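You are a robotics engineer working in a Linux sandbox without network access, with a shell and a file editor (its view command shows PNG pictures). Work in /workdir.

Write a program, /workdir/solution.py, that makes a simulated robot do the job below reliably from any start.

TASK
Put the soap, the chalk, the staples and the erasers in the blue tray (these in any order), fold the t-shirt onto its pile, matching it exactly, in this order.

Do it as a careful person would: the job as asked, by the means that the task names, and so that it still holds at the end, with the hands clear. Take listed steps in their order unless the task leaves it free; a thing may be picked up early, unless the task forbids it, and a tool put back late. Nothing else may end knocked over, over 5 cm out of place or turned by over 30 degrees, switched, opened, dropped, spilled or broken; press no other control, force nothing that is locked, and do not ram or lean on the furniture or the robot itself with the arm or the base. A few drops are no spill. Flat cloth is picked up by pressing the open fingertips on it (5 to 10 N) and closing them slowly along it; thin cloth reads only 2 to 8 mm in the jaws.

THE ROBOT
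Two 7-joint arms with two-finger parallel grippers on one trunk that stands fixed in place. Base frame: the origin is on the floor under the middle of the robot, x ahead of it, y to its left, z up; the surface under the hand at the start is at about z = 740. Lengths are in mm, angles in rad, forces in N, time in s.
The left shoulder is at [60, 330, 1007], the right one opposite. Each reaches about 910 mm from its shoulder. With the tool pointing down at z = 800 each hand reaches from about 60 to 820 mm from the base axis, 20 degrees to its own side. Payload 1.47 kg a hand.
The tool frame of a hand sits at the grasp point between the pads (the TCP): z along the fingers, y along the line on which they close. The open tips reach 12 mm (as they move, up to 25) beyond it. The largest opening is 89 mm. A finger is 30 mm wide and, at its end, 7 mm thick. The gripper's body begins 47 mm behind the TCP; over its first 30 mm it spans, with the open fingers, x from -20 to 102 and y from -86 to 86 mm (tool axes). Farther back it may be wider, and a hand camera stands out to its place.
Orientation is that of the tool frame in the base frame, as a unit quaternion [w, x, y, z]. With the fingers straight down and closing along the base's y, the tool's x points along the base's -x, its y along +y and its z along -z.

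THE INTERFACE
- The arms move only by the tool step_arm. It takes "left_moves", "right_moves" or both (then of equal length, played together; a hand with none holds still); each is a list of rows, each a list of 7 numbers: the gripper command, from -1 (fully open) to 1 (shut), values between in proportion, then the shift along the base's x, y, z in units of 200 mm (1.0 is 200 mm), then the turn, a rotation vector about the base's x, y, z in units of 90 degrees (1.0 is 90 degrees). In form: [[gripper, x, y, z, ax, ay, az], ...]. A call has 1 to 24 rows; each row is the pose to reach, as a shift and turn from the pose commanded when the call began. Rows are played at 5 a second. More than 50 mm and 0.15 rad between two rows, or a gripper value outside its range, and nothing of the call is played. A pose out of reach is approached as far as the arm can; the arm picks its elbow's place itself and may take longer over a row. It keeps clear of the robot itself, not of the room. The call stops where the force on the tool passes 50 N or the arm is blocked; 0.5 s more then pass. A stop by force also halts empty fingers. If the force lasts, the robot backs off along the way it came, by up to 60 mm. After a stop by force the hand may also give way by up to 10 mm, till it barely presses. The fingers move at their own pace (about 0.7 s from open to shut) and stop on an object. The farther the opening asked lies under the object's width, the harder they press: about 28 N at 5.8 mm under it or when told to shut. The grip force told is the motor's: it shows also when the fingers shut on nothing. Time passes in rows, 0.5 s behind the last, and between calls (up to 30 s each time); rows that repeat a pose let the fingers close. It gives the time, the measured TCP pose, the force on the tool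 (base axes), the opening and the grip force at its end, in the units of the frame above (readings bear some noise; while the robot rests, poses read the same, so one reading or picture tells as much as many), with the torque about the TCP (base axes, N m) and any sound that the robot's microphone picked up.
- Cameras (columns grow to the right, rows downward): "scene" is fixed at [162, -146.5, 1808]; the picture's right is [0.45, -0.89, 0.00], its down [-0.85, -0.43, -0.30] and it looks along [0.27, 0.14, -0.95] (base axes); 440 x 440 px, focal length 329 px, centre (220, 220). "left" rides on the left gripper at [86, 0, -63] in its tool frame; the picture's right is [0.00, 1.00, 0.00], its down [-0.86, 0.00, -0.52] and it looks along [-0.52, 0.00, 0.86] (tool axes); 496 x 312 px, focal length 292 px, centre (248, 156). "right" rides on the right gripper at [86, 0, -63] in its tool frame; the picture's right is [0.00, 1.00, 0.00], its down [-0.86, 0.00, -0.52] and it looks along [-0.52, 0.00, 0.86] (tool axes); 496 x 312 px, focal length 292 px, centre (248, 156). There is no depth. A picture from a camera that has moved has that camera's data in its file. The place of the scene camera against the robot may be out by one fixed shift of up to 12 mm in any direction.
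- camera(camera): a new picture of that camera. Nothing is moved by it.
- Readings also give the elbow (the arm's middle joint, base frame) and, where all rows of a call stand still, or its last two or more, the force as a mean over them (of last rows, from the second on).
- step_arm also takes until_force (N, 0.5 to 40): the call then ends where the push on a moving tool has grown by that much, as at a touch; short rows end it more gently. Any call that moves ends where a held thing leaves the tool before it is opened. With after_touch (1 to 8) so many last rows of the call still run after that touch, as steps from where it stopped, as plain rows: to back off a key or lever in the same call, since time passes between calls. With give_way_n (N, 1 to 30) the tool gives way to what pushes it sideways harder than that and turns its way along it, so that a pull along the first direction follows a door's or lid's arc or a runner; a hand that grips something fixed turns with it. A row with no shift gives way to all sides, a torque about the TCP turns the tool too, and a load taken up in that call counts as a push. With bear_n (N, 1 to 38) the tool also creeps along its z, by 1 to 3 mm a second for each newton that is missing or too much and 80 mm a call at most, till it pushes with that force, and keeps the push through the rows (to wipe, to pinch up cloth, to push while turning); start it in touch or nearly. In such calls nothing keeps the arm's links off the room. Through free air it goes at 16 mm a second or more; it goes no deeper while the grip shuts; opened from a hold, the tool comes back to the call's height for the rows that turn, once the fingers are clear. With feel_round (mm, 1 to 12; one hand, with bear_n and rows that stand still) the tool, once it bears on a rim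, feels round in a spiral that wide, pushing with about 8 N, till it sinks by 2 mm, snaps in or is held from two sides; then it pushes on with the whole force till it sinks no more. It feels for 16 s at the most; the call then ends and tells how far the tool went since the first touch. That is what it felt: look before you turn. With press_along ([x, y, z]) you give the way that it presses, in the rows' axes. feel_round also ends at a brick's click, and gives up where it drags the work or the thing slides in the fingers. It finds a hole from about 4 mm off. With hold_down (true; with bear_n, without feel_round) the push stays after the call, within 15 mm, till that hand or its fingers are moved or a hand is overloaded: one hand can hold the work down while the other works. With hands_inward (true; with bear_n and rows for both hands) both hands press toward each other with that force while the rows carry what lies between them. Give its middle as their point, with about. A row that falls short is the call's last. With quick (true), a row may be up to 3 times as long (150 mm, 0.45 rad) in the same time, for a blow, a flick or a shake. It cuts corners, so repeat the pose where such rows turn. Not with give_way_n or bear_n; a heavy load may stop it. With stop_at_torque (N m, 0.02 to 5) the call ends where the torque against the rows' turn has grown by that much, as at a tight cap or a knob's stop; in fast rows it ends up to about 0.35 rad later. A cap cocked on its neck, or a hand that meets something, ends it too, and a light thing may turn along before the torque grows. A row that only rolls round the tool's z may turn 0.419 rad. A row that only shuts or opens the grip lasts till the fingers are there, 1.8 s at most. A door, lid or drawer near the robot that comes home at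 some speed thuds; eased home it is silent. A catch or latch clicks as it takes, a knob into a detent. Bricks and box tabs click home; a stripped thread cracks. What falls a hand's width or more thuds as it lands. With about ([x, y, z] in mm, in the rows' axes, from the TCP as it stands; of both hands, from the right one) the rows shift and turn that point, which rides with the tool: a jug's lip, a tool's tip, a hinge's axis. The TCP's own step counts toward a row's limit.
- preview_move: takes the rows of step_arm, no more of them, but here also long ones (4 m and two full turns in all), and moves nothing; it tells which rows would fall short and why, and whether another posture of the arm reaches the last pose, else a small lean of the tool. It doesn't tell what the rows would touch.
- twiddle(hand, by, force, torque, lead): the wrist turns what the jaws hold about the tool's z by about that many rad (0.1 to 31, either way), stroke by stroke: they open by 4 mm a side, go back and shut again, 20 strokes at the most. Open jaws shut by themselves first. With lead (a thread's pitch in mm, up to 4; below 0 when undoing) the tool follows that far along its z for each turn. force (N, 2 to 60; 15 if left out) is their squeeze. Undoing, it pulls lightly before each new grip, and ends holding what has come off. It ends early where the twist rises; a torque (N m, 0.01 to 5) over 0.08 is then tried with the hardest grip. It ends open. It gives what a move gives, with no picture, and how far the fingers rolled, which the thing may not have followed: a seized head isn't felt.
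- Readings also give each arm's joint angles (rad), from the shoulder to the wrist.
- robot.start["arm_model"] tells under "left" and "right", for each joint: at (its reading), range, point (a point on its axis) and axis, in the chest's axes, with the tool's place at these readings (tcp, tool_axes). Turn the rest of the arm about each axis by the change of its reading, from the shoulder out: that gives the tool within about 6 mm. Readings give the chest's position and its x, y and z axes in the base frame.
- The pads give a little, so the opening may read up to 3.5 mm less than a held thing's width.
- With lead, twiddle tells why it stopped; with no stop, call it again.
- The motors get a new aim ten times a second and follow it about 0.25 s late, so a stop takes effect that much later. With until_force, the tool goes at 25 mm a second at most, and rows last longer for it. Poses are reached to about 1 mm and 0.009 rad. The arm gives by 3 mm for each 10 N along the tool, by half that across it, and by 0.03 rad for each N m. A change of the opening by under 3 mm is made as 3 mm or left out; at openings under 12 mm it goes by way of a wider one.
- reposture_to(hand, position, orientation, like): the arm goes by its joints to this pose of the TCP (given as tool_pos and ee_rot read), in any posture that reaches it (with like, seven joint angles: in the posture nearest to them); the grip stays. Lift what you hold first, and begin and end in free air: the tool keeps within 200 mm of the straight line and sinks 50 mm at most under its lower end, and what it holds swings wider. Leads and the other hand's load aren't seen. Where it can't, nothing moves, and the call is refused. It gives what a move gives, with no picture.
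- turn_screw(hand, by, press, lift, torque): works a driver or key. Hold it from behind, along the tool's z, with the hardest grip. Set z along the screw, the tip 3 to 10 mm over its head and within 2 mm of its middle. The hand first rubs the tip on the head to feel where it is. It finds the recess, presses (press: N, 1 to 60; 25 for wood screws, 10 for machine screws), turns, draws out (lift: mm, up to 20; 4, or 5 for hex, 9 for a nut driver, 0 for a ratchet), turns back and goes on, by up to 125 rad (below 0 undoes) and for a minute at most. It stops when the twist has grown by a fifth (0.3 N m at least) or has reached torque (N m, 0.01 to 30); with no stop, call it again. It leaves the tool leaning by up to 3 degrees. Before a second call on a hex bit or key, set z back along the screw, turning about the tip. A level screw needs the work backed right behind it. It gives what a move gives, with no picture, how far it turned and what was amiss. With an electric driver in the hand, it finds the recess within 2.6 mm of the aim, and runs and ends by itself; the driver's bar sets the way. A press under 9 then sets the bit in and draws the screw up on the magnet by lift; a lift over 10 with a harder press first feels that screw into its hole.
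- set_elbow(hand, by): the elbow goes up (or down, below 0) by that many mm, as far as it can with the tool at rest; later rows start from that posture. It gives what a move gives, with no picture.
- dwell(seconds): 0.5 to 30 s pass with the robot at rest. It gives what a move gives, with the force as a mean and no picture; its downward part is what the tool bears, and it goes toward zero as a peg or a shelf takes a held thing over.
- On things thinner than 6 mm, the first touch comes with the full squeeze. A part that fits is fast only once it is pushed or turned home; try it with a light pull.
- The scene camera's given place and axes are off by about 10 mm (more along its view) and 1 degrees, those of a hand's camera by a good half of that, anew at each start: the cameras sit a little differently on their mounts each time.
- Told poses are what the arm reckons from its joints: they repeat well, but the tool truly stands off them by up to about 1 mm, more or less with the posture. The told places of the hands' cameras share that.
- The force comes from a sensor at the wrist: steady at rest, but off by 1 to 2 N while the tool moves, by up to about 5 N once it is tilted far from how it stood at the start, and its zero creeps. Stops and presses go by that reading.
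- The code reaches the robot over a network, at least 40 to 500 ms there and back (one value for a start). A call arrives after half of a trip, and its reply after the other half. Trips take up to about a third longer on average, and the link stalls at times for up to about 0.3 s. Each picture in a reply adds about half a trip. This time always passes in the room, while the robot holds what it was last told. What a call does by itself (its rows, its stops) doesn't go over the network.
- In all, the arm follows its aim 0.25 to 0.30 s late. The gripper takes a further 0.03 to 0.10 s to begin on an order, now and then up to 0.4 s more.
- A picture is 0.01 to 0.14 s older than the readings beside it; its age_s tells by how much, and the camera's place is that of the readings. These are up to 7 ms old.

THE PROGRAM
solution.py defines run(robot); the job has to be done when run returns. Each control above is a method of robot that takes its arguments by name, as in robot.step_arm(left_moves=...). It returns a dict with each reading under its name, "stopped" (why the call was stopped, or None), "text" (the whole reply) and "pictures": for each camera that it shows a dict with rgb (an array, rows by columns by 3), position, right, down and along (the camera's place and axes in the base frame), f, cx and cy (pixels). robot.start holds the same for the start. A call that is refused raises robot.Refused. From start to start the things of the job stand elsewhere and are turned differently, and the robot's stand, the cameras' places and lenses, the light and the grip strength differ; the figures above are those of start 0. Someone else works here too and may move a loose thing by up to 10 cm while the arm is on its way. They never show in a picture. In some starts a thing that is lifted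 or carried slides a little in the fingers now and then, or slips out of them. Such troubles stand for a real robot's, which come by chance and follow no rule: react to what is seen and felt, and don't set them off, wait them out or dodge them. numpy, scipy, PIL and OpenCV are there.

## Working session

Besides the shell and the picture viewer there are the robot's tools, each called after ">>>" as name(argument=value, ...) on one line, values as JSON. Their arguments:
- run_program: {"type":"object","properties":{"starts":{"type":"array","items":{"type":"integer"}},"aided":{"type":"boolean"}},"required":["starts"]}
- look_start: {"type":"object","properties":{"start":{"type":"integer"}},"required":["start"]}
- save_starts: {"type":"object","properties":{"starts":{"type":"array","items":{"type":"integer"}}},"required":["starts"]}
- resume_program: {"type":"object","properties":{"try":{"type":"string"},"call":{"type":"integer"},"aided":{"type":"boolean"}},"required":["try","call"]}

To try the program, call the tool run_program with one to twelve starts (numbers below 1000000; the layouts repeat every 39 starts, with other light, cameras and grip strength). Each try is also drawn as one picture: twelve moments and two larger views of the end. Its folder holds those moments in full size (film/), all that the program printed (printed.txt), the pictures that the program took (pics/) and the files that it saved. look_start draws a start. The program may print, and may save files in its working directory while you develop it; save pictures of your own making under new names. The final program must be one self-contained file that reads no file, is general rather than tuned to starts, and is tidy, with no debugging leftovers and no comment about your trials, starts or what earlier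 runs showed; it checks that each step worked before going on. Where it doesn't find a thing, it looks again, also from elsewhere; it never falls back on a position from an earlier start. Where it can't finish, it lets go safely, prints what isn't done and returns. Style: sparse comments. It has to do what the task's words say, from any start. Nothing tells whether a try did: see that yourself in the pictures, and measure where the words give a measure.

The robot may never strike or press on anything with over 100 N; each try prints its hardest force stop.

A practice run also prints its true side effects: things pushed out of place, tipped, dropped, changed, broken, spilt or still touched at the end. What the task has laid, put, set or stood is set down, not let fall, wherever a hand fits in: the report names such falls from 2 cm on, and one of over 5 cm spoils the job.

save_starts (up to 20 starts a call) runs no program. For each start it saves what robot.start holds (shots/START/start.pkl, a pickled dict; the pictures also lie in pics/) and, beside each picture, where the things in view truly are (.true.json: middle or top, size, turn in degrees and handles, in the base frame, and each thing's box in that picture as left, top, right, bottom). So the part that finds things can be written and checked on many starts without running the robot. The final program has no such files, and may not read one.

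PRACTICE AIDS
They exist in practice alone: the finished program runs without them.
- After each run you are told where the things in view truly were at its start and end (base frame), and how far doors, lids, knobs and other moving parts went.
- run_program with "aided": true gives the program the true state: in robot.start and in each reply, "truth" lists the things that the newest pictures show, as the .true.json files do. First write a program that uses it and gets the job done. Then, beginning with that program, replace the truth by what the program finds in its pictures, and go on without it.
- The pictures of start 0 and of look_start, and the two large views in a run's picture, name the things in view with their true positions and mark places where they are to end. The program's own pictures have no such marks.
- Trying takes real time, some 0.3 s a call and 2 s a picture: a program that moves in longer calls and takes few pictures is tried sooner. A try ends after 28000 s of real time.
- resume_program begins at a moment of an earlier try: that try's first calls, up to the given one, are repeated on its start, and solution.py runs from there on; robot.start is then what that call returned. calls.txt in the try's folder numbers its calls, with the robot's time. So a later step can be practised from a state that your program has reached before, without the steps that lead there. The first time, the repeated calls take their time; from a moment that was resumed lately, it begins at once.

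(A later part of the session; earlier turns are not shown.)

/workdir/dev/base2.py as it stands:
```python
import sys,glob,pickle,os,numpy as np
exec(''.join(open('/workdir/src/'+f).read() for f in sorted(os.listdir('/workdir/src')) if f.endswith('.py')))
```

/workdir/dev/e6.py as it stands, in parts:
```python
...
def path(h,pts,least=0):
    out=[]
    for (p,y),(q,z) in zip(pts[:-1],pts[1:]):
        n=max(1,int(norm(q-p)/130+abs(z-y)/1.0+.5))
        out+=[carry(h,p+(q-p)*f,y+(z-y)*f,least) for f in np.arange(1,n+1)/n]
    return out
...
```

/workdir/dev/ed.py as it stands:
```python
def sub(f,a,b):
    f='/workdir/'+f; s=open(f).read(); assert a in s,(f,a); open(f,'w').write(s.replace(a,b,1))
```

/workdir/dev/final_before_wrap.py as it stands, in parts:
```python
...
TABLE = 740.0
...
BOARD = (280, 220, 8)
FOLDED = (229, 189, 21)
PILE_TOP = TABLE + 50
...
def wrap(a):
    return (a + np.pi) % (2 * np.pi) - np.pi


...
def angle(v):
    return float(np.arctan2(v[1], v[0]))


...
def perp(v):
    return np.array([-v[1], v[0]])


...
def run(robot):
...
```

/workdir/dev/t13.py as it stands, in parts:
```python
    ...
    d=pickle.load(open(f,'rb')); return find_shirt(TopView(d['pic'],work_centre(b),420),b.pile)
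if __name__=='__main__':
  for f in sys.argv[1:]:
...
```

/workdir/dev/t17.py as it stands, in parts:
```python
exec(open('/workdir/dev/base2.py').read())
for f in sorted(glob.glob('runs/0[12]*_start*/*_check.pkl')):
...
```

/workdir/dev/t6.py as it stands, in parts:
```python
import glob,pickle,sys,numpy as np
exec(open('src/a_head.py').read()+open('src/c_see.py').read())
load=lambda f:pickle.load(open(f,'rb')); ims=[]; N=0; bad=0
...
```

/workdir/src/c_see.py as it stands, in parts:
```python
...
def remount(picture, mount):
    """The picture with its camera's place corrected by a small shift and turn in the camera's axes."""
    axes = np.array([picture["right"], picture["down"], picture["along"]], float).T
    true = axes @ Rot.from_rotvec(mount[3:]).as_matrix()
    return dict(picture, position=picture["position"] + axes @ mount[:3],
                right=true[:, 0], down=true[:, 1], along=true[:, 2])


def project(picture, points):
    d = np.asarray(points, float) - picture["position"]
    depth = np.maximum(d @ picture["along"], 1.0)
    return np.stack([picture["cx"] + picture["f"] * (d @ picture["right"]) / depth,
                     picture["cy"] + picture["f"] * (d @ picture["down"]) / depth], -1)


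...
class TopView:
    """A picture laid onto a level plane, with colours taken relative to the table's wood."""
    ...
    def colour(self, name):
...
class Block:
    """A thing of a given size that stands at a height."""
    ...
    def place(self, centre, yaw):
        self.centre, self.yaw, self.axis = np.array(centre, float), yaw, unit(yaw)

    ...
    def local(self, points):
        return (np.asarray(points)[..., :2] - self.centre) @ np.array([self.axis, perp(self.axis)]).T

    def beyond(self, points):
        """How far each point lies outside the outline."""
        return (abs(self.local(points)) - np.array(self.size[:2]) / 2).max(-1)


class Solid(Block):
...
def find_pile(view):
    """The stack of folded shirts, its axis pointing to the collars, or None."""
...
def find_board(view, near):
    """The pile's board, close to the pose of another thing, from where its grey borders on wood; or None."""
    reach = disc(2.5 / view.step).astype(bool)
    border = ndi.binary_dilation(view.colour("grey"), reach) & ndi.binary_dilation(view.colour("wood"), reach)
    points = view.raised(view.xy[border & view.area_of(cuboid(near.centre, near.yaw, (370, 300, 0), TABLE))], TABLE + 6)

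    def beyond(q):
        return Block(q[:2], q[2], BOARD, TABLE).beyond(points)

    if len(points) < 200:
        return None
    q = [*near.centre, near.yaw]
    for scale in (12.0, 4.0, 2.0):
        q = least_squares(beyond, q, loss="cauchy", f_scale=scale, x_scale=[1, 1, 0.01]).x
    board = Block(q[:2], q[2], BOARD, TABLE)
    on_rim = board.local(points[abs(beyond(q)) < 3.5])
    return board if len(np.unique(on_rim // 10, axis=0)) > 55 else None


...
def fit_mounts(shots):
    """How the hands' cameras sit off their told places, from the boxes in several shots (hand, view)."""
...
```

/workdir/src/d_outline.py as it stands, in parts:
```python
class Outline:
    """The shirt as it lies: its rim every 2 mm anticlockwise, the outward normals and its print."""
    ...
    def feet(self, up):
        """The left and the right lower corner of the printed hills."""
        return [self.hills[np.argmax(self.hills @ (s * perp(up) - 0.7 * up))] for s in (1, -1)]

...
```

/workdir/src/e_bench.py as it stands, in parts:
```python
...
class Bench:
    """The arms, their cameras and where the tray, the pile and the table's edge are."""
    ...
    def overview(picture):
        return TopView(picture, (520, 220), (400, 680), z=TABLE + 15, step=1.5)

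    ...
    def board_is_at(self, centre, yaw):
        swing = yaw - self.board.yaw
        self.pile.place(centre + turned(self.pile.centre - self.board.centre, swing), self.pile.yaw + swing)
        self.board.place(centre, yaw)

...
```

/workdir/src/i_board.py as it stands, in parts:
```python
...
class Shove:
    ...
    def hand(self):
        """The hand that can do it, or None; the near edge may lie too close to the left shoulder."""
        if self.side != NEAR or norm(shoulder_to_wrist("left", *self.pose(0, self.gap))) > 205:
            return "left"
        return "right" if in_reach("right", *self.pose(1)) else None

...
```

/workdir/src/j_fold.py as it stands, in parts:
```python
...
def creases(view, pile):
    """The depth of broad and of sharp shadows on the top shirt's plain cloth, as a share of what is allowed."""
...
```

```bash
cd /workdir; cat > dev/fin.py <<'EOF'
# fin.py out.png run_dirs: re-measure the check pictures of undebugged runs
exec(open('/workdir/dev/base2.py').read())
import json
def load(f):
    d=json.load(open(f[:-4]+'.json')); d={k:(np.array(v,float) if isinstance(v,list) else v) for k,v in d.items()}
    d['rgb']=cv2.imread(f)[...,::-1].copy(); return d
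def measures(pic,pile):
    view = TopView(pic, pile.centre, 200, z=PILE_TOP + 18, step=1.0)
    blobs = view.blobs(view.colour("teal") | view.colour("orange"), 25000, gap=6)
    top = blobs and Outline(view, ndi.binary_fill_holes(blobs[0]))
    if not top or not top.mark: return 'no print'
    rim=pile.local(top.rim); oh=np.concatenate([rim.max(0), -rim.min(0)]) - np.tile(FOLDED[:2], 2) / 2
    sun = pile.local(top.mark[0])-(-5,0); feet = top.feet(pile.axis)
    twist = wrap(angle(feet[0] - feet[1]) - angle(perp(pile.axis)))
    misfit = max(*abs(oh) / 13, *abs(sun) / 19, abs(twist) / 0.14)
    return 'oh(far,L,near,R) %s sun %s tw %.2f misfit %.2f creases %.2f'%(oh.round(),sun.round(),twist,misfit,creases(view,pile))
def ortho(p,pile,lab,z=812,mm=0.9,half=(160,135)):
    c,u=pile.centre,pile.axis; l=perp(u)
    A,B=np.meshgrid(half[0]-(np.arange(int(2*half[0]/mm))+.5)*mm,half[1]-(np.arange(int(2*half[1]/mm))+.5)*mm,indexing='ij')
    xy=c+A[...,None]*u+B[...,None]*l
    uv=project(p,np.dstack([xy,np.full(A.shape,z)])).astype(np.float32)-.5
    im=cv2.remap(p['rgb'],uv[...,0],uv[...,1],cv2.INTER_CUBIC)[:,:,::-1].copy()
    im=cv2.convertScaleAbs(im,alpha=1.5)
    px=lambda a,b:(int((half[1]-b)/mm),int((half[0]-a)/mm))
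    cv2.rectangle(im,px(114.5,94.5),px(-114.5,-94.5),(0,255,255),1)
    cv2.putText(im,lab,(3,14),0,.5,(255,255,255),1); return im
def analyse(run):
    fs=[f for f in sorted(glob.glob(run+'/pics/*.png')) if not os.path.basename(f).startswith('000')]
    pics=[load(f) for f in fs]; hand=lambda f:'left' if 'left' in f else 'right'
    m=fit_mounts([(hand(f),Bench.overview(p)) for f,p in zip(fs[:7],pics[:7])])
    b=Bench.__new__(Bench); b.pile=b.board=None; out=[]
    for f,p in list(zip(fs,pics))[7:]:
        if hand(f)!='left' or p['along'][2]>-0.99: continue
        z=p['position'][2]; p=remount(p,m['left']); n=os.path.basename(f)[:3]
        if abs(z-1250)<4:
            v=Bench.overview(p)
            if b.pile is None:
                pile=find_pile(v); board=pile and find_board(v,pile)
                if board: b.pile,b.board=pile,board; pile.place(pile.centre,board.yaw+.015); home=copy(board); print(run[-8:],n,'home',board.centre.round(),round(board.yaw,2))
            else:
                c=[find_board(v,Block(p['position'][:2],home.yaw+y,BOARD,TABLE)) for y in (0,.4,.8)]; c=[x for x in c if x]
                if c:
                    b.board_is_at(c[0].centre,c[0].yaw)
                    if VERB: print('    ',n,'board',c[0].centre.round(),round(c[0].yaw,2),'aimed',p['position'][:2].round())
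        elif abs(z-1200)<4 and b.pile:
            print('  ',n,'check',measures(p,b.pile)); out.append(ortho(p,b.pile,run[-3:]+' '+n))
    return out
VERB='-v' in sys.argv
if __name__=='__main__':
    rows=[analyse(r) for r in sys.argv[2:] if r!='-v']
    ims=[i for r in rows for i in r]
    pickle.dump(rows,open('/tmp/fin.pkl','wb'))
    for name,ims in ((sys.argv[1],[r[-1] for r in rows if r]),(sys.argv[1][:-4]+'_rej.png',[i for r in rows for i in r[:-2]])):
        if not ims: continue
        n=min(len(ims),6); ims+=[ims[0]*0]*(-len(ims)%n)
        cv2.imwrite(name,np.vstack([np.hstack(ims[i:i+n]) for i in range(0,len(ims),n)]))
EOF
time python3 dev/fin.py v/f22.png runs/022_* -v
```

```text
start410 092 home [519. 572.] 0.01
     168 board [517. 573.] 0.01 aimed [526. 573.]
     175 board [433. 563.] 0.01 aimed [435. 565.]
     185 board [445. 398.] 0.71 aimed [446. 402.]
     205 board [426. 566.] 0.01 aimed [432. 565.]
     213 board [521. 573.] 0.01 aimed [527. 570.]
     291 board [520. 574.] 0.01 aimed [529. 573.]
     298 board [431. 564.] 0.0 aimed [436. 563.]
     306 board [431. 418.] 0.0 aimed [446. 402.]
   322 check oh(far,L,near,R) [36. 13. 16. 60.] sun [  9. -25.] tw 0.76 misfit 5.40 creases 0.90
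     342 board [427. 566.] 0.01 aimed [434. 565.]
     350 board [521. 572.] 0.01 aimed [526. 571.]
   352 check oh(far,L,near,R) [2. 3. 8. 4.] sun [-11.   5.] tw 0.05 misfit 0.63 creases 0.52
start411 095 home [524. 616.] 0.1
     202 board [524. 617.] 0.09 aimed [534. 619.]
     210 board [431. 606.] 0.09 aimed [437. 611.]
     220 board [431. 452.] 0.0 aimed [448. 428.]
   236 check oh(far,L,near,R) [48. 32.  3. 53.] sun [ 22. -13.] tw 0.79 misfit 5.63 creases 0.75
     257 board [431. 610.] 0.1 aimed [445. 613.]
     264 board [524. 618.] 0.11 aimed [534. 617.]
   266 check oh(far,L,near,R) [ 5.  5.  8. -1.] sun [-4.  7.] tw 0.00 misfit 0.58 creases 1.76
     342 board [524. 620.] 0.11 aimed [533. 621.]
     352 board [430. 606.] 0.1 aimed [440. 611.]
     360 board [432. 442.] 0.0 aimed [449. 419.]
   376 check oh(far,L,near,R) [49. 39. -7. 48.] sun [ 28. -11.] tw 0.78 misfit 5.55 creases 0.87
     396 board [435. 611.] 0.1 aimed [448. 612.]
     405 board [525. 616.] 0.1 aimed [534. 619.]
   407 check oh(far,L,near,R) [4. 3. 3. 1.] sun [-6.  4.] tw 0.01 misfit 0.34 creases 0.54
start412 093 home [550. 502.] 0.07
     162 board [550. 502.] 0.07 aimed [548. 500.]
     170 board [474. 494.] 0.07 aimed [473. 492.]
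     179 board [479. 334.] 0.0 aimed [485. 311.]
   199 check oh(far,L,near,R) [ 44.  30. -11.  50.] sun [ 26. -11.] tw 0.80 misfit 5.74 creases 1.18
     220 board [586. 387.] 0.49 aimed [585. 385.]
     228 board [559. 497.] 0.07 aimed [555. 496.]
   230 check oh(far,L,near,R) [-1.  4.  9.  4.] sun [0. 0.] tw 0.00 misfit 0.69 creases 1.04
start414 093 home [571. 559.] -0.14
     233 board [572. 559.] -0.14 aimed [567. 555.]
     241 board [477. 550.] -0.14 aimed [473. 546.]
     249 board [486. 383.] 0.6 aimed [485. 396.]
   265 check oh(far,L,near,R) [ 7. -1. 31.  1.] sun [-6.  2.] tw 0.06 misfit 2.35 creases 0.54
     283 board [470. 550.] -0.13 aimed [462. 548.]
     290 board [571. 558.] -0.14 aimed [568. 554.]
     355 board [571. 558.] -0.14 aimed [568. 556.]
     363 board [477. 552.] -0.14 aimed [474. 546.]
     371 board [487. 384.] 0.6 aimed [484. 394.]
   391 check oh(far,L,near,R) [ 7. -6.  9.  2.] sun [-2. -9.] tw 0.03 misfit 0.67 creases 0.57
     411 board [468. 551.] -0.13 aimed [463. 549.]
     419 board [571. 557.] -0.15 aimed [568. 554.]
   421 check oh(far,L,near,R) [ 5. -3.  6.  2.] sun [-3. -5.] tw 0.03 misfit 0.42 creases 0.71
start417 093 home [557. 499.] 0.02
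     163 board [558. 499.] 0.02 aimed [561. 499.]
     171 board [478. 491.] 0.02 aimed [481. 492.]
     179 board [482. 350.] -0.0 aimed [493. 330.]
   196 check oh(far,L,near,R) [41. 18.  6. 64.] sun [ 16. -23.] tw 0.70 misfit 4.99 creases 0.81
     217 board [477. 490.] 0.02 aimed [480. 493.]
     219 board [476. 490.] 0.02 aimed [480. 490.]
     221 board [476. 490.] 0.02 aimed [480. 490.]
     223 board [476. 490.] 0.02 aimed [480. 490.]
     225 board [476. 490.] 0.02 aimed [480. 490.]
     227 board [476. 490.] 0.02 aimed [480. 490.]
     229 board [476. 490.] 0.02 aimed [480. 490.]
     231 board [476. 490.] 0.02 aimed [480. 490.]
     233 board [476. 490.] 0.02 aimed [480. 490.]
     235 board [476. 490.] 0.02 aimed [480. 490.]
     237 board [476. 490.] 0.02 aimed [480. 490.]
     240 board [476. 490.] 0.02 aimed [480. 490.]
     242 board [476. 490.] 0.02 aimed [480. 490.]
     244 board [476. 490.] 0.02 aimed [480. 490.]
     246 board [476. 490.] 0.02 aimed [480. 490.]
start418 111 home [488. 608.] -0.02
     204 board [487. 607.] -0.02 aimed [490. 612.]
     212 board [410. 599.] -0.01 aimed [415. 604.]
     221 board [431. 450.] 0.01 aimed [441. 432.]
   238 check oh(far,L,near,R) [30. 19. 22. 64.] sun [  5. -25.] tw 0.76 misfit 5.40 creases 1.18
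     258 board [422. 602.] -0.0 aimed [429. 606.]
     266 board [487. 609.] -0.01 aimed [491. 612.]
     315 board [487. 610.] -0.01 aimed [491. 614.]
     322 board [410. 600.] -0.01 aimed [415. 606.]
     332 board [430. 449.] 0.0 aimed [442. 433.]
   351 check oh(far,L,near,R) [39.  9. 17. 59.] sun [ 17. -50.] tw 0.90 misfit 6.42 creases 1.62
     368 board [425. 603.] -0.0 aimed [431. 606.]
     376 board [488. 609.] -0.01 aimed [490. 613.]
     450 board [488. 609.] -0.01 aimed [492. 613.]
     457 board [411. 600.] -0.01 aimed [417. 603.]
     465 board [431. 447.] 0.0 aimed [442. 432.]
   480 check oh(far,L,near,R) [ 36.  31. -12.  53.] sun [ 22. -20.] tw 0.66 misfit 4.72 creases 0.88
     500 board [421. 600.] -0.01 aimed [429. 606.]
     507 board [482. 610.] -0.0 aimed [491. 612.]
   509 check oh(far,L,near,R) [ 8.  3. -8.  1.] sun [ 2. -4.] tw -0.07 misfit 0.59 creases 0.71
start420 092 home [487. 504.] -0.08
     199 board [487. 504.] -0.08 aimed [493. 500.]
     208 board [416. 500.] -0.1 aimed [418. 491.]
     217 board [443. 318.] 0.68 aimed [445. 319.]
   234 check oh(far,L,near,R) [5. 1. 0. 5.] sun [ 4. -4.] tw -0.03 misfit 0.42 creases 0.92
     254 board [520. 363.] 0.42 aimed [523. 358.]
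     264 board [500. 498.] -0.09 aimed [501. 495.]
   266 check oh(far,L,near,R) [ 5.  4. -2.  6.] sun [ 2. -1.] tw -0.03 misfit 0.49 creases 0.64
start421 108 home [498. 563.] 0.11
     175 board [498. 563.] 0.12 aimed [504. 562.]
     183 board [424. 554.] 0.11 aimed [430. 552.]
     194 board [431. 387.] -0.0 aimed [445. 361.]
   211 check oh(far,L,near,R) [55. 41. -6. 45.] sun [33. -4.] tw 0.80 misfit 5.73 creases 1.49
     229 board [429. 557.] 0.11 aimed [440. 556.]
     237 board [500. 562.] 0.1 aimed [505. 561.]
     462 board [499. 562.] 0.1 aimed [507. 560.]
     469 board [425. 555.] 0.11 aimed [429. 553.]
     477 board [431. 385.] -0.01 aimed [444. 361.]
   496 check oh(far,L,near,R) [45. 26. -2. 55.] sun [ 29. -26.] tw 0.91 misfit 6.51 creases 1.06
     515 board [425. 556.] 0.11 aimed [435. 556.]
     522 board [498. 564.] 0.12 aimed [505. 560.]
     577 board [499. 564.] 0.12 aimed [506. 563.]
     585 board [424. 555.] 0.11 aimed [428. 553.]
     594 board [431. 388.] -0.0 aimed [444. 361.]
   609 check oh(far,L,near,R) [ 50.  37. -12.  52.] sun [ 29. -14.] tw 0.85 misfit 6.07 creases 0.72
     629 board [428. 556.] 0.1 aimed [438. 555.]
     636 board [498. 561.] 0.1 aimed [504. 561.]
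   638 check oh(far,L,near,R) [ 8.  4. -7.  1.] sun [ 2. -5.] tw -0.00 misfit 0.58 creases 0.59
start422 094 home [554. 509.] 0.08
     164 board [554. 509.] 0.08 aimed [547. 513.]
     172 board [477. 501.] 0.09 aimed [471. 504.]
     181 board [480. 357.] -0.01 aimed [483. 343.]
   200 check oh(far,L,near,R) [35. 31.  7. 50.] sun [ 18. -22.] tw 0.62 misfit 4.42 creases 0.81
     219 board [476. 502.] 0.08 aimed [472. 506.]
     221 board [476. 502.] 0.08 aimed [471. 505.]
     223 board [476. 503.] 0.08 aimed [471. 505.]
     225 board [476. 502.] 0.08 aimed [470. 505.]
     227 board [476. 502.] 0.08 aimed [471. 505.]
     229 board [476. 502.] 0.08 aimed [471. 505.]
     231 board [476. 502.] 0.08 aimed [471. 505.]
     233 board [476. 502.] 0.08 aimed [471. 505.]
     235 board [476. 502.] 0.08 aimed [471. 505.]
     237 board [476. 502.] 0.08 aimed [471. 505.]
     239 board [476. 502.] 0.08 aimed [471. 505.]
     241 board [476. 502.] 0.08 aimed [471. 505.]
     243 board [476. 502.] 0.08 aimed [471. 505.]
     245 board [476. 502.] 0.08 aimed [471. 505.]
     247 board [475. 502.] 0.08 aimed [470. 505.]
start423 098 home [511. 558.] 0.05
     170 board [511. 559.] 0.05 aimed [509. 558.]
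     181 board [434. 550.] 0.05 aimed [429. 549.]
     190 board [432. 388.] -0.0 aimed [439. 367.]
   207 check oh(far,L,near,R) [43. 16. -9. 58.] sun [ 15. -19.] tw 0.56 misfit 4.50 creases 2.37
     225 board [435. 552.] 0.05 aimed [436. 551.]
     232 board [513. 559.] 0.05 aimed [508. 557.]
     370 board [513. 559.] 0.05 aimed [511. 558.]
     377 board [434. 551.] 0.05 aimed [429. 548.]
     386 board [433. 391.] 0.0 aimed [440. 368.]
   401 check oh(far,L,near,R) [50. 32.  1. 58.] sun [24. -7.] tw 0.76 misfit 5.44 creases 0.80
     420 board [435. 551.] 0.05 aimed [434. 550.]
     428 board [513. 561.] 0.06 aimed [509. 556.]
   430 check oh(far,L,near,R) [ 8.  5.  6. -0.] sun [2. 9.] tw 0.01 misfit 0.61 creases 0.55
start424 092 home [499. 551.] 0.01
     152 board [499. 551.] 0.01 aimed [501. 557.]
     160 board [426. 543.] 0.01 aimed [429. 549.]
     169 board [452. 368.] 0.76 aimed [443. 367.]
   186 check oh(far,L,near,R) [-4. -5. 12.  7.] sun [-4. -5.] tw 0.03 misfit 0.91 creases 0.64
     207 board [430. 544.] 0.02 aimed [434. 552.]
     215 board [502. 550.] -0.0 aimed [503. 557.]
   217 check oh(far,L,near,R) [-6. -3.  8.  6.] sun [-6. -2.] tw 0.01 misfit 0.61 creases 0.61
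start428 097 home [503. 610.] -0.03
     160 board [503. 609.] -0.03 aimed [507. 610.]
     168 board [430. 602.] -0.04 aimed [432. 603.]
     179 board [452. 426.] 0.71 aimed [444. 421.]
   194 check oh(far,L,near,R) [ 5.  7.  1. -1.] sun [ 5. -1.] tw -0.04 misfit 0.53 creases 0.48
     216 board [429. 606.] -0.04 aimed [436. 606.]
     223 board [506. 609.] -0.04 aimed [508. 611.]
   225 check oh(far,L,near,R) [ 6.  7. -2. -0.] sun [ 5. -1.] tw -0.03 misfit 0.55 creases 0.56
real	0m52.249s
user	0m49.640s
sys	0m2.090s
```

```bash
cd /workdir; python3 - <<'EOF'
import sys; sys.path.insert(0,'/workdir/dev')
from ed import sub
sub('src/c_see.py','''    if len(points) < 200:
        return None
    q = [*near.centre, near.yaw]
    for scale in (12.0, 4.0, 2.0):
        q = least_squares(beyond, q, loss="cauchy", f_scale=scale, x_scale=[1, 1, 0.01]).x
    board = Block(q[:2], q[2], BOARD, TABLE)
    on_rim = board.local(points[abs(beyond(q)) < 3.5])
    return board if len(np.unique(on_rim // 10, axis=0)) > 55 else None
''','''    def fit(swing):
        q = [*near.centre, near.yaw + swing]
        for scale in (12.0, 4.0, 2.0):
            q = least_squares(beyond, q, loss="cauchy", f_scale=scale, x_scale=[1, 1, 0.01]).x
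        board = Block(q[:2], q[2], BOARD, TABLE)
        on_rim = board.local(points[abs(beyond(q)) < 3.5])
        return len(np.unique(on_rim // 10, axis=0)), board

    if len(points) < 200:
        return None
    support, board = max(map(fit, (0, -0.3, 0.3, -0.6, 0.6)), key=lambda found: found[0])
    return board if support > 55 else None
''')
sub('dev/fin.py','''for y in (0,.4,.8)]; c=[x for x in c if x]''','''for y in (.4,)]; c=[x for x in c if x]''')
EOF
time python3 dev/fin.py v/f22.png runs/022_* -v | grep -v "^     2[2-4][0-9] board \[47[56]"
```

```text
start410 092 home [519. 572.] 0.01
     168 board [517. 573.] 0.01 aimed [526. 573.]
     175 board [433. 563.] 0.01 aimed [435. 565.]
     185 board [445. 398.] 0.71 aimed [446. 402.]
     205 board [426. 566.] 0.01 aimed [432. 565.]
     213 board [521. 573.] 0.01 aimed [527. 570.]
     291 board [520. 574.] 0.01 aimed [529. 573.]
     298 board [432. 564.] 0.01 aimed [436. 563.]
     306 board [446. 399.] 0.71 aimed [446. 402.]
   322 check oh(far,L,near,R) [ 4. -1. 13.  4.] sun [-10.   3.] tw 0.06 misfit 0.97 creases 0.46
     342 board [427. 566.] 0.01 aimed [434. 565.]
     350 board [521. 572.] 0.01 aimed [526. 571.]
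   352 check oh(far,L,near,R) [1. 3. 8. 4.] sun [-11.   5.] tw 0.05 misfit 0.62 creases 0.52
start411 095 home [524. 616.] 0.1
     202 board [524. 617.] 0.1 aimed [534. 619.]
     210 board [431. 606.] 0.1 aimed [437. 611.]
     220 board [455. 439.] 0.8 aimed [448. 428.]
   236 check oh(far,L,near,R) [ 6.  1. 10.  0.] sun [-4.  4.] tw 0.01 misfit 0.75 creases 0.40
     257 board [431. 610.] 0.1 aimed [445. 613.]
     264 board [524. 618.] 0.11 aimed [534. 617.]
   266 check oh(far,L,near,R) [ 5.  5.  7. -1.] sun [-4.  7.] tw -0.00 misfit 0.57 creases 1.75
     342 board [524. 620.] 0.11 aimed [533. 621.]
     352 board [430. 606.] 0.1 aimed [440. 611.]
     360 board [458. 435.] 0.81 aimed [449. 419.]
   376 check oh(far,L,near,R) [ 7. -0.  5.  2.] sun [-4.  0.] tw -0.01 misfit 0.52 creases 0.39
     396 board [435. 611.] 0.1 aimed [448. 612.]
     405 board [525. 616.] 0.1 aimed [534. 619.]
   407 check oh(far,L,near,R) [4. 3. 3. 1.] sun [-6.  4.] tw 0.01 misfit 0.34 creases 0.53
start412 093 home [550. 502.] 0.07
     162 board [550. 502.] 0.07 aimed [548. 500.]
     170 board [474. 494.] 0.07 aimed [473. 492.]
     179 board [500. 324.] 0.8 aimed [485. 311.]
   199 check oh(far,L,near,R) [-0.  2. 11.  3.] sun [ 1. -1.] tw 0.01 misfit 0.81 creases 0.71
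     220 board [586. 387.] 0.49 aimed [585. 385.]
     228 board [559. 497.] 0.07 aimed [555. 496.]
   230 check oh(far,L,near,R) [-1.  4.  9.  4.] sun [0. 0.] tw 0.00 misfit 0.69 creases 1.04
start414 093 home [571. 559.] -0.14
     233 board [572. 559.] -0.14 aimed [567. 555.]
     241 board [477. 550.] -0.14 aimed [473. 546.]
     249 board [486. 383.] 0.6 aimed [485. 396.]
   265 check oh(far,L,near,R) [ 7. -1. 31.  1.] sun [-6.  2.] tw 0.06 misfit 2.35 creases 0.54
     283 board [470. 550.] -0.13 aimed [462. 548.]
     290 board [571. 558.] -0.14 aimed [568. 554.]
     355 board [571. 559.] -0.14 aimed [568. 556.]
     363 board [478. 552.] -0.14 aimed [474. 546.]
     371 board [487. 384.] 0.6 aimed [484. 394.]
   391 check oh(far,L,near,R) [ 7. -6.  9.  2.] sun [-2. -9.] tw 0.03 misfit 0.67 creases 0.57
     411 board [468. 551.] -0.13 aimed [463. 549.]
     419 board [571. 557.] -0.15 aimed [568. 554.]
   421 check oh(far,L,near,R) [ 5. -3.  5.  2.] sun [-3. -5.] tw 0.02 misfit 0.42 creases 0.73
start417 093 home [557. 499.] 0.02
     163 board [558. 499.] 0.02 aimed [561. 499.]
     171 board [478. 491.] 0.02 aimed [481. 492.]
     179 board [497. 329.] 0.73 aimed [493. 330.]
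   196 check oh(far,L,near,R) [ 4. -2.  0. -1.] sun [0. 1.] tw -0.00 misfit 0.34 creases 0.59
     217 board [477. 490.] 0.02 aimed [480. 493.]
     219 board [476. 490.] 0.02 aimed [480. 490.]
start418 111 home [488. 608.] -0.02
     204 board [487. 607.] -0.02 aimed [490. 612.]
     212 board [410. 599.] -0.01 aimed [415. 604.]
     221 board [446. 434.] 0.75 aimed [441. 432.]
   238 check oh(far,L,near,R) [-1. -1. 23. -1.] sun [-13.   4.] tw 0.02 misfit 1.77 creases 0.41
     258 board [422. 602.] -0.0 aimed [429. 606.]
     266 board [487. 609.] -0.01 aimed [491. 612.]
     315 board [487. 610.] -0.01 aimed [491. 614.]
     322 board [410. 600.] -0.01 aimed [415. 606.]
     332 board [447. 433.] 0.75 aimed [442. 433.]
   351 check oh(far,L,near,R) [-4.  5. 19. 15.] sun [-23. -21.] tw 0.15 misfit 1.50 creases 1.43
     368 board [425. 603.] 0.0 aimed [431. 606.]
     376 board [488. 609.] -0.01 aimed [490. 613.]
     450 board [488. 609.] -0.01 aimed [492. 613.]
     457 board [411. 600.] -0.01 aimed [417. 603.]
     465 board [445. 433.] 0.75 aimed [442. 432.]
   480 check oh(far,L,near,R) [ 7.  0. -6.  3.] sun [ 2. -5.] tw -0.06 misfit 0.56 creases 0.98
     500 board [421. 600.] -0.01 aimed [429. 606.]
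     507 board [482. 610.] 0.0 aimed [491. 612.]
   509 check oh(far,L,near,R) [ 8.  3. -8.  1.] sun [ 2. -4.] tw -0.07 misfit 0.60 creases 0.71
start420 092 home [487. 504.] -0.08
     199 board [487. 504.] -0.08 aimed [493. 500.]
     208 board [415. 500.] -0.09 aimed [418. 491.]
     217 board [443. 318.] 0.68 aimed [445. 319.]
   234 check oh(far,L,near,R) [5. 1. 0. 5.] sun [ 4. -4.] tw -0.03 misfit 0.42 creases 0.92
     254 board [520. 363.] 0.43 aimed [523. 358.]
     264 board [500. 498.] -0.09 aimed [501. 495.]
   266 check oh(far,L,near,R) [ 5.  4. -2.  6.] sun [ 2. -1.] tw -0.03 misfit 0.49 creases 0.64
start421 108 home [498. 563.] 0.11
     175 board [498. 563.] 0.12 aimed [504. 562.]
     183 board [424. 554.] 0.11 aimed [430. 552.]
     194 board [453. 379.] 0.82 aimed [445. 361.]
   211 check oh(far,L,near,R) [ 7.  3. -4.  3.] sun [ 7. -2.] tw -0.00 misfit 0.50 creases 1.68
     229 board [429. 557.] 0.11 aimed [440. 556.]
     237 board [500. 562.] 0.1 aimed [505. 561.]
     462 board [499. 562.] 0.1 aimed [507. 560.]
     469 board [425. 554.] 0.11 aimed [429. 553.]
     477 board [448. 374.] 0.84 aimed [444. 361.]
   496 check oh(far,L,near,R) [ 4. -0. 15. 11.] sun [ -7. -15.] tw 0.07 misfit 1.15 creases 1.04
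     515 board [425. 556.] 0.11 aimed [435. 556.]
     522 board [498. 564.] 0.12 aimed [505. 560.]
     577 board [499. 564.] 0.12 aimed [506. 563.]
     585 board [424. 555.] 0.11 aimed [428. 553.]
     594 board [451. 379.] 0.84 aimed [444. 361.]
   609 check oh(far,L,near,R) [ 6.  1. -3.  2.] sun [ 0. -6.] tw 0.02 misfit 0.49 creases 0.45
     629 board [428. 556.] 0.1 aimed [438. 555.]
     636 board [498. 561.] 0.1 aimed [504. 561.]
   638 check oh(far,L,near,R) [ 7.  4. -6.  1.] sun [ 2. -4.] tw -0.00 misfit 0.57 creases 0.60
start422 094 home [554. 509.] 0.08
     164 board [554. 509.] 0.08 aimed [547. 513.]
     172 board [477. 501.] 0.09 aimed [471. 504.]
     181 board [497. 344.] 0.76 aimed [483. 343.]
   200 check oh(far,L,near,R) [ 0.  6.  5. -1.] sun [-7. -3.] tw -0.14 misfit 0.98 creases 0.53
     219 board [476. 502.] 0.08 aimed [472. 506.]
start423 098 home [511. 558.] 0.05
     170 board [511. 559.] 0.05 aimed [509. 558.]
     181 board [434. 550.] 0.05 aimed [429. 549.]
     190 board [457. 378.] 0.76 aimed [439. 367.]
   207 check oh(far,L,near,R) [ 2. -7. 10.  6.] sun [-14.   4.] tw -0.17 misfit 1.23 creases 2.18
     225 board [435. 552.] 0.05 aimed [436. 551.]
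     232 board [513. 559.] 0.05 aimed [508. 557.]
     370 board [513. 559.] 0.05 aimed [511. 558.]
     377 board [434. 551.] 0.05 aimed [429. 548.]
     386 board [457. 379.] 0.77 aimed [440. 368.]
   401 check oh(far,L,near,R) [ 8.  3. 10. -0.] sun [2. 7.] tw 0.00 misfit 0.76 creases 0.49
     420 board [435. 550.] 0.05 aimed [434. 550.]
     428 board [513. 561.] 0.06 aimed [509. 556.]
   430 check oh(far,L,near,R) [ 8.  5.  6. -1.] sun [2. 9.] tw 0.00 misfit 0.62 creases 0.55
start424 092 home [499. 551.] 0.01
     152 board [499. 551.] 0.01 aimed [501. 557.]
     160 board [426. 543.] 0.01 aimed [429. 549.]
     169 board [452. 368.] 0.76 aimed [443. 367.]
   186 check oh(far,L,near,R) [-4. -5. 12.  7.] sun [-4. -5.] tw 0.03 misfit 0.91 creases 0.64
     207 board [430. 544.] 0.02 aimed [434. 552.]
     215 board [502. 550.] -0.0 aimed [503. 557.]
   217 check oh(far,L,near,R) [-6. -3.  8.  6.] sun [-6. -2.] tw 0.01 misfit 0.60 creases 0.62
start428 097 home [503. 610.] -0.03
     160 board [503. 610.] -0.03 aimed [507. 610.]
     168 board [430. 602.] -0.03 aimed [432. 603.]
     179 board [452. 426.] 0.71 aimed [444. 421.]
   194 check oh(far,L,near,R) [ 5.  7.  1. -1.] sun [ 5. -1.] tw -0.04 misfit 0.53 creases 0.48
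     216 board [459. 633.] 1.55 aimed [436. 606.]
     223 board [506. 609.] -0.03 aimed [508. 611.]
   225 check oh(far,L,near,R) [ 6.  7. -2. -0.] sun [ 5. -1.] tw -0.03 misfit 0.55 creases 0.56
real	0m50.287s
user	0m49.254s
sys	0m1.997s
```

View /workdir/v/f22.png

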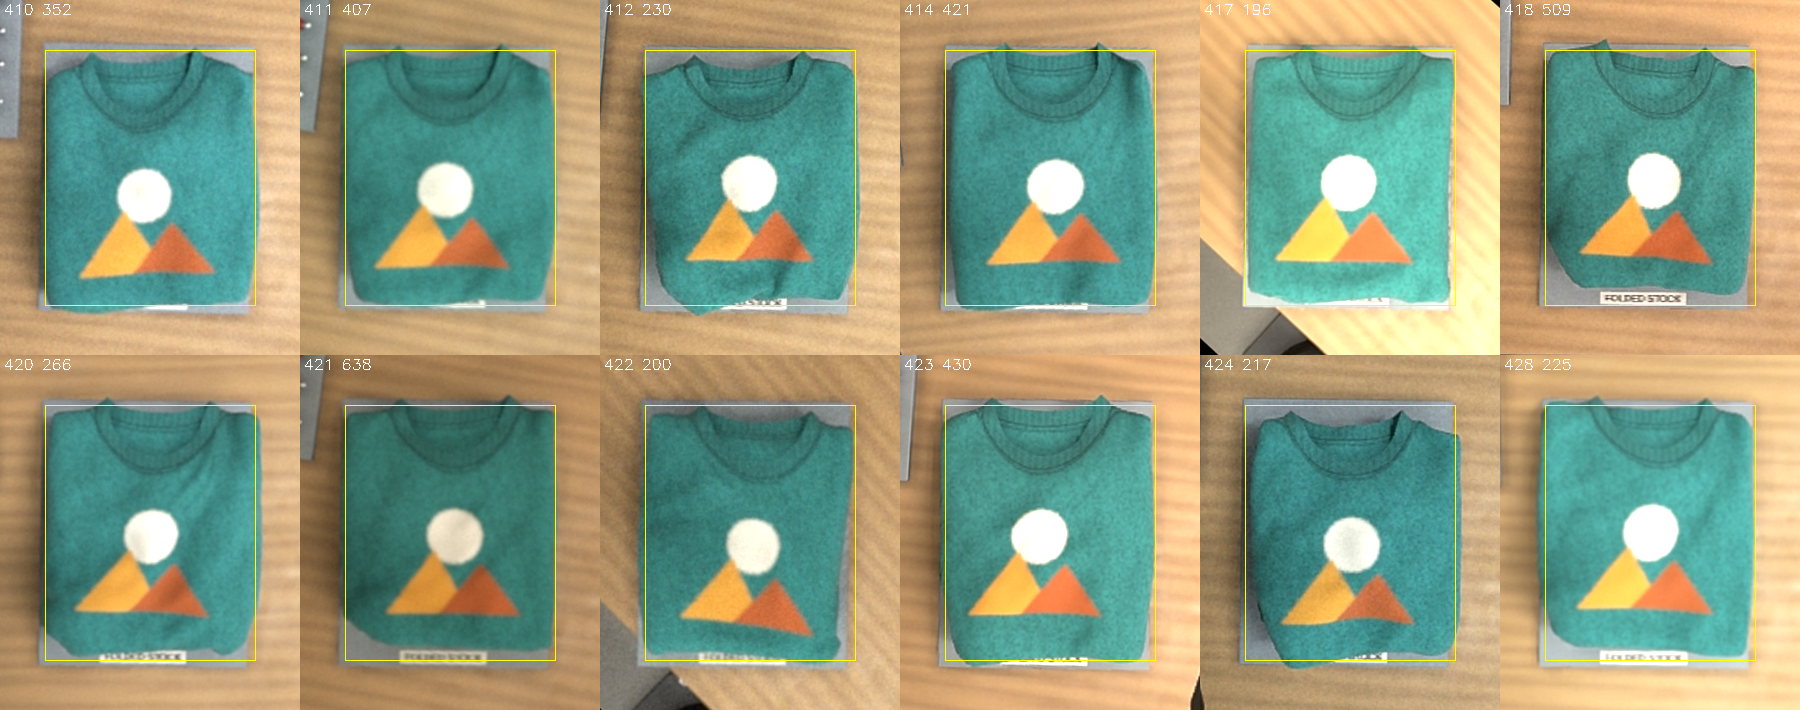

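View /workdir/v/f22_rej.png

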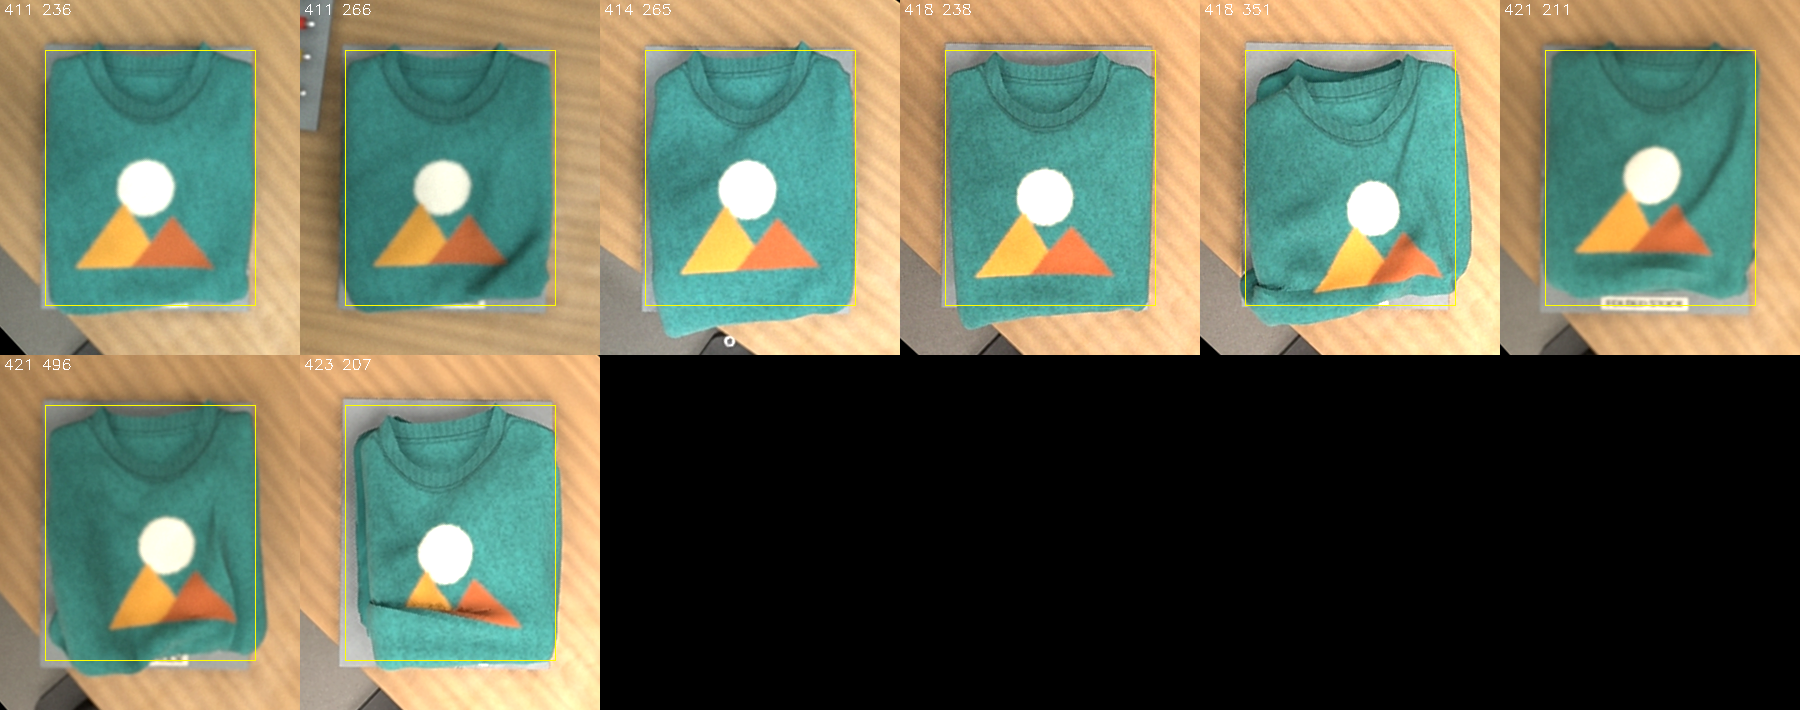

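```bash
cd /workdir; diff dev/src_019/j_fold.py src/j_fold.py | head -120; grep -h "bear" runs/020_start*/log.txt | grep "r:.*l:\|l:.*r:" | awk '{print}' | tail -60 | cut -c1-200 | grep -E "o[4-9]\.|o1[0-9]" | head -40
```

```text
4c4
< SIDE_LINE = 97  # beside the shirt's middle
---
> SIDE_LINE = 91  # beside the shirt's middle
46c46,47
<         return max(abs(self.length - 225) / 16, abs(self.sun - 100) / 16, abs(self.neck) / 20, (162 - min(self.sides)) / 13)
---
>         return max(abs(self.length - 225) / 16, abs(self.sun - 100) / 16, abs(self.neck) / 20,
>                    (162 - min(self.sides)) / 13)
67,68c68,69
<               "right": (shirt.end_of(on_line - 2 * perp(up), -up) + 27 * up, angle(up), 0.5)}
<     if not pinch(bench, grasps, BITE, least=4.5, z=TABLE + 12, force=10):
---
>               "right": (shirt.end_of(on_line, -up) + 27 * up, angle(up), 0.5)}
>     if not pinch(bench, grasps, BITE, least=4.2, z=TABLE + 12, force=10):
71c72
<     middle = pile.centre + pile.axis * ((span.pose[:2] - on_line) @ up)
---
>     middle = pile.centre + pile.axis * ((span.pose[:2] - on_line) @ up + 4)
87,88c88,116
< def stack_flaw(bench):
<     """How the top shirt deviates from the pile in outline, print and smoothness, as a share of what is allowed."""
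---
> def pat_down(bench):
>     """Flattens the folds, which bulge most at the near end."""
>     arms, pile = bench.arms, bench.pile
>     for along, aside in ((-90, 50), (-90, -45), (-25, -45), (-25, 50)):
>         xy = pile.centre + along * pile.axis + aside * perp(pile.axis)
>         grasp = level_grasp("left", at(xy, PILE_TOP), pile.yaw, 0.3)
>         if grasp and arms.go({"left": [(at(xy, PILE_TOP + 75), orient(*grasp), 50)]}):
>             arms.go({"left": [(at(xy, PILE_TOP - 5),)]}, until_force=6)
>             arms.go({"left": [(at(xy, PILE_TOP + 75),)]}, step=20)
> 
> 
> def creases(view, pile):
>     """The depth of broad and of sharp shadows on the top shirt's plain cloth, as a share of what is allowed."""
>     teal = view.colour("teal")
>     weight = ndi.binary_erosion(teal, disc(4)).astype(float)
>     along, aside = pile.local(view.xy).transpose(2, 0, 1)
>     plain = ndi.binary_erosion(teal, disc(6)) & (np.hypot(along - 118, aside) > 85)
> 
>     def shadow(fine, coarse, half, percentile):
>         near, far = (ndi.gaussian_filter(view.light * weight, s) / (ndi.gaussian_filter(weight, s) + 1e-3)
>                      for s in (fine, coarse))
>         where = plain & (abs(along) < half[0]) & (abs(aside) < half[1])
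>         return np.percentile((far - near)[where], percentile) if where.any() else np.inf
> 
>     return max(shadow(2.5, 10, (92, 72), 99) / 0.11, shadow(1.5, 5, (100, 85), 99.7) / 0.09)
> 
> 
> def matches_pile(bench, slack):
>     """Whether the top shirt is smooth and agrees with the pile in outline and print."""
91,92c119
<     teal = view.colour("teal")
<     blobs = view.blobs(teal | view.colour("orange"), 25000, gap=6)
---
>     blobs = view.blobs(view.colour("teal") | view.colour("orange"), 25000, gap=6)
95,96c122,124
<         return np.inf
<     overhang = abs(pile.local(top.rim)).max(0) - np.array(FOLDED[:2]) / 2
---
>         return False
>     rim = pile.local(top.rim)
>     overhang = np.concatenate([rim.max(0), -rim.min(0)]) - np.tile(FOLDED[:2], 2) / 2
100,105c128,129
<     weight = ndi.binary_erosion(teal, disc(4)).astype(float)
<     near, far = (ndi.gaussian_filter(view.light * weight, s) / (ndi.gaussian_filter(weight, s) + 1e-3) for s in (2.5, 10))
<     along, aside = pile.local(view.xy).transpose(2, 0, 1)
<     plain = ndi.binary_erosion(teal, disc(6)) & (abs(along) < 92) & (abs(aside) < 72) & (np.hypot(along - 118, aside) > 85)
<     crease = np.percentile((far - near)[plain], 99) if plain.any() else np.inf
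<     return max(*overhang / (15, 13), *abs(sun) / 19, abs(twist) / 0.15, crease / 0.11)
---
>     misfit = max(*abs(overhang) / 13, *abs(sun) / 19, abs(twist) / 0.14)
>     return misfit < 1 + slack / 3 and creases(view, pile) < 1 + slack
116c140,141
<             grasp, z = (pile.centre + (85 - 30 * attempt) * pile.axis - 65 * perp(pile.axis), pile.yaw, 0.0), PILE_TOP + 22
---
>             corner = pile.centre + (85 - 30 * attempt) * pile.axis - 65 * perp(pile.axis)
>             grasp, z = (corner, pile.yaw, 0.0), PILE_TOP + 22
126c151
<         allowed = min(1 + 0.15 * attempt, 1.3)
---
>         slack = min(0.15 * attempt, 0.3)
131c156,157
<         if laid and stack_flaw(bench) < allowed:
---
>         if laid and matches_pile(bench, slack):
>             pat_down(bench)
133c159
<             if stack_flaw(bench) < allowed + 0.2:
---
>             if matches_pile(bench, slack + 0.3):
[1393|282]    bear l:[414, 308, 743] F[0.7, -1.8, 6.9] o4.0 r:[347, 117, 743] F[1.2, 0.5, 6.7] o3.6
[1703|313]    bear l:[508, 284, 743] F[0.0, -0.1, 6.8] o4.0 r:[444, 23, 743] F[1.6, 0.1, 5.9] o3.6
[2126|391]    bear l:[606, 95, 745] F[-0.6, -0.9, 9.5] o6.8 r:[596, -37, 752] F[2.0, 1.1, 11.2] o7.2
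[2012|356]    bear l:[595, 253, 745] F[0.8, -0.6, 9.7] o6.7 r:[583, 116, 752] F[-1.3, 0.2, 10.7] o6.4
[1256|233]    bear l:[770, 380, 745] F[-0.6, -1.4, 7.3] o4.0 r:[361, 135, 745] F[1.0, 0.3, 6.8] o3.1
[1802|286]    bear l:[504, 334, 743] F[0.1, -0.8, 7.2] o3.6 r:[439, 70, 743] F[-0.8, -0.1, 7.5] o4.0
[2160|354]    bear l:[604, 157, 744] F[-1.6, -0.8, 11.5] o7.6 r:[598, 16, 750] F[-2.0, -0.7, 9.6] o4.3
[2262|360]    bear l:[604, 157, 744] F[-0.9, -1.3, 10.5] o7.6 r:[596, 11, 749] F[-3.8, -0.6, 11.9] o6.5
[1234|244]    bear l:[763, 331, 745] F[-1.8, -0.7, 6.6] o5.5 r:[343, 130, 744] F[-0.1, 0.9, 6.9] o2.8
[1932|309]    bear l:[497, 282, 743] F[-0.1, -0.3, 5.9] o4.0 r:[434, 18, 743] F[-0.7, -0.1, 7.0] o4.0
[2289|387]    bear l:[593, 108, 745] F[-0.1, 0.5, 10.2] o8.0 r:[584, -27, 752] F[-4.7, 0.6, 12.0] o7.2
[1678|288]    bear l:[613, 235, 743] F[-0.3, 0.8, 7.2] o4.8 r:[548, -28, 743] F[-0.1, -0.3, 7.2] o4.1
[2171|360]    bear l:[662, 69, 744] F[-2.0, 0.5, 10.4] o7.0 r:[660, -77, 751] F[-0.6, -0.8, 10.9] o7.0
[935|201]    bear l:[806, 416, 749] F[-2.4, -1.3, 7.8] o4.0 r:[489, 132, 743] F[-0.2, 0.8, 7.4] o2.8
[1223|231]    bear l:[394, 156, 743] F[-0.1, 0.5, 7.4] o4.0 r:[563, 50, 743] F[-0.8, 1.2, 7.1] o4.0
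[1602|265]    bear l:[556, 399, 743] F[-1.4, -0.4, 7.2] o4.4 r:[495, 136, 744] F[0.1, 0.1, 6.5] o4.0
[1924|333]    bear l:[635, 181, 745] F[-2.6, 0.0, 11.0] o6.8 r:[638, 49, 752] F[-0.7, -0.5, 10.1] o6.4
[1865|325]    bear l:[585, 109, 746] F[2.1, -0.3, 9.1] o8.0 r:[592, -30, 751] F[-0.5, -0.1, 11.8] o7.6
[963|208]    bear l:[771, 419, 746] F[-2.1, -1.2, 7.1] o4.0 r:[374, 212, 744] F[2.3, 0.0, 6.9] o4.3
[1253|238]    bear l:[405, 124, 743] F[2.0, 0.6, 7.2] o4.0 r:[586, 55, 744] F[-1.8, 1.8, 7.3] o3.6
[1590|275]    bear l:[504, 386, 743] F[-0.9, -0.8, 7.8] o4.0 r:[453, 129, 744] F[0.0, -1.1, 7.0] o4.0
[1904|339]    bear l:[600, 182, 745] F[-0.4, 0.4, 10.4] o5.9 r:[602, 55, 752] F[-0.5, -0.5, 10.4] o6.8
[1007|223]    bear l:[852, 276, 748] F[-1.2, -0.9, 7.0] o3.7 r:[450, 96, 743] F[1.5, -0.5, 7.0] o4.4
[2030|367]    bear l:[654, 51, 745] F[0.5, 0.1, 9.6] o8.2 r:[661, -89, 751] F[-1.3, -0.7, 11.3] o6.5
[3074|531]    bear l:[859, 273, 752] F[-3.8, -1.5, 8.0] o3.7 r:[486, 0, 745] F[0.8, 1.5, 6.8] o6.8
[3502|622]    bear l:[646, 67, 745] F[-1.8, -1.1, 6.6] o3.7 r:[448, 62, 746] F[1.0, -0.4, 7.9] o4.4
[4199|743]    bear l:[451, 199, 743] F[-0.3, -1.8, 6.7] o4.1 r:[419, 5, 743] F[1.1, 1.0, 6.9] o3.7
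[4432|779]    bear l:[601, 209, 743] F[-0.1, -0.4, 6.8] o3.7 r:[547, -45, 743] F[-1.9, -0.5, 8.2] o4.4
[970|236]    bear l:[780, 276, 748] F[-2.0, -1.2, 6.4] o3.9 r:[393, 85, 745] F[2.1, 1.4, 6.7] o6.0
[1977|331]    bear l:[467, 312, 747] F[1.2, -2.2, 7.2] o4.8 r:[417, 130, 743] F[1.0, 0.4, 7.8] o3.7
[2225|359]    bear l:[324, 256, 747] F[1.4, -1.8, 6.6] o4.4 r:[286, 59, 743] F[1.2, 0.6, 6.2] o3.7
[2782|472]    bear l:[603, 63, 744] F[-0.9, -0.8, 10.1] o7.1 r:[592, -83, 751] F[-2.4, -0.5, 11.3] o7.6
[1526|274]    bear l:[778, 290, 748] F[-0.8, 0.4, 7.1] o4.9 r:[436, 12, 742] F[1.4, 0.3, 6.8] o4.1
[1785|300]    bear l:[332, 147, 746] F[3.3, -2.8, 5.7] o4.1 r:[443, -106, 745] F[-0.6, 3.2, 6.7] o4.3
[2101|332]    bear l:[489, 239, 744] F[1.1, -1.8, 7.0] o3.5 r:[456, 44, 742] F[1.5, 0.2, 6.5] o4.1
[2312|357]    bear l:[503, 234, 744] F[-1.5, -0.1, 7.4] o4.1 r:[442, -31, 743] F[0.1, -0.1, 6.5] o3.5
[2670|438]    bear l:[596, 55, 747] F[0.0, -0.3, 9.9] o7.3 r:[593, -87, 751] F[2.6, 0.0, 10.4] o7.6
[2693|447]    bear l:[657, 44, 746] F[-0.9, -0.4, 10.2] o7.4 r:[659, -94, 751] F[0.7, -1.5, 9.9] o8.2
```

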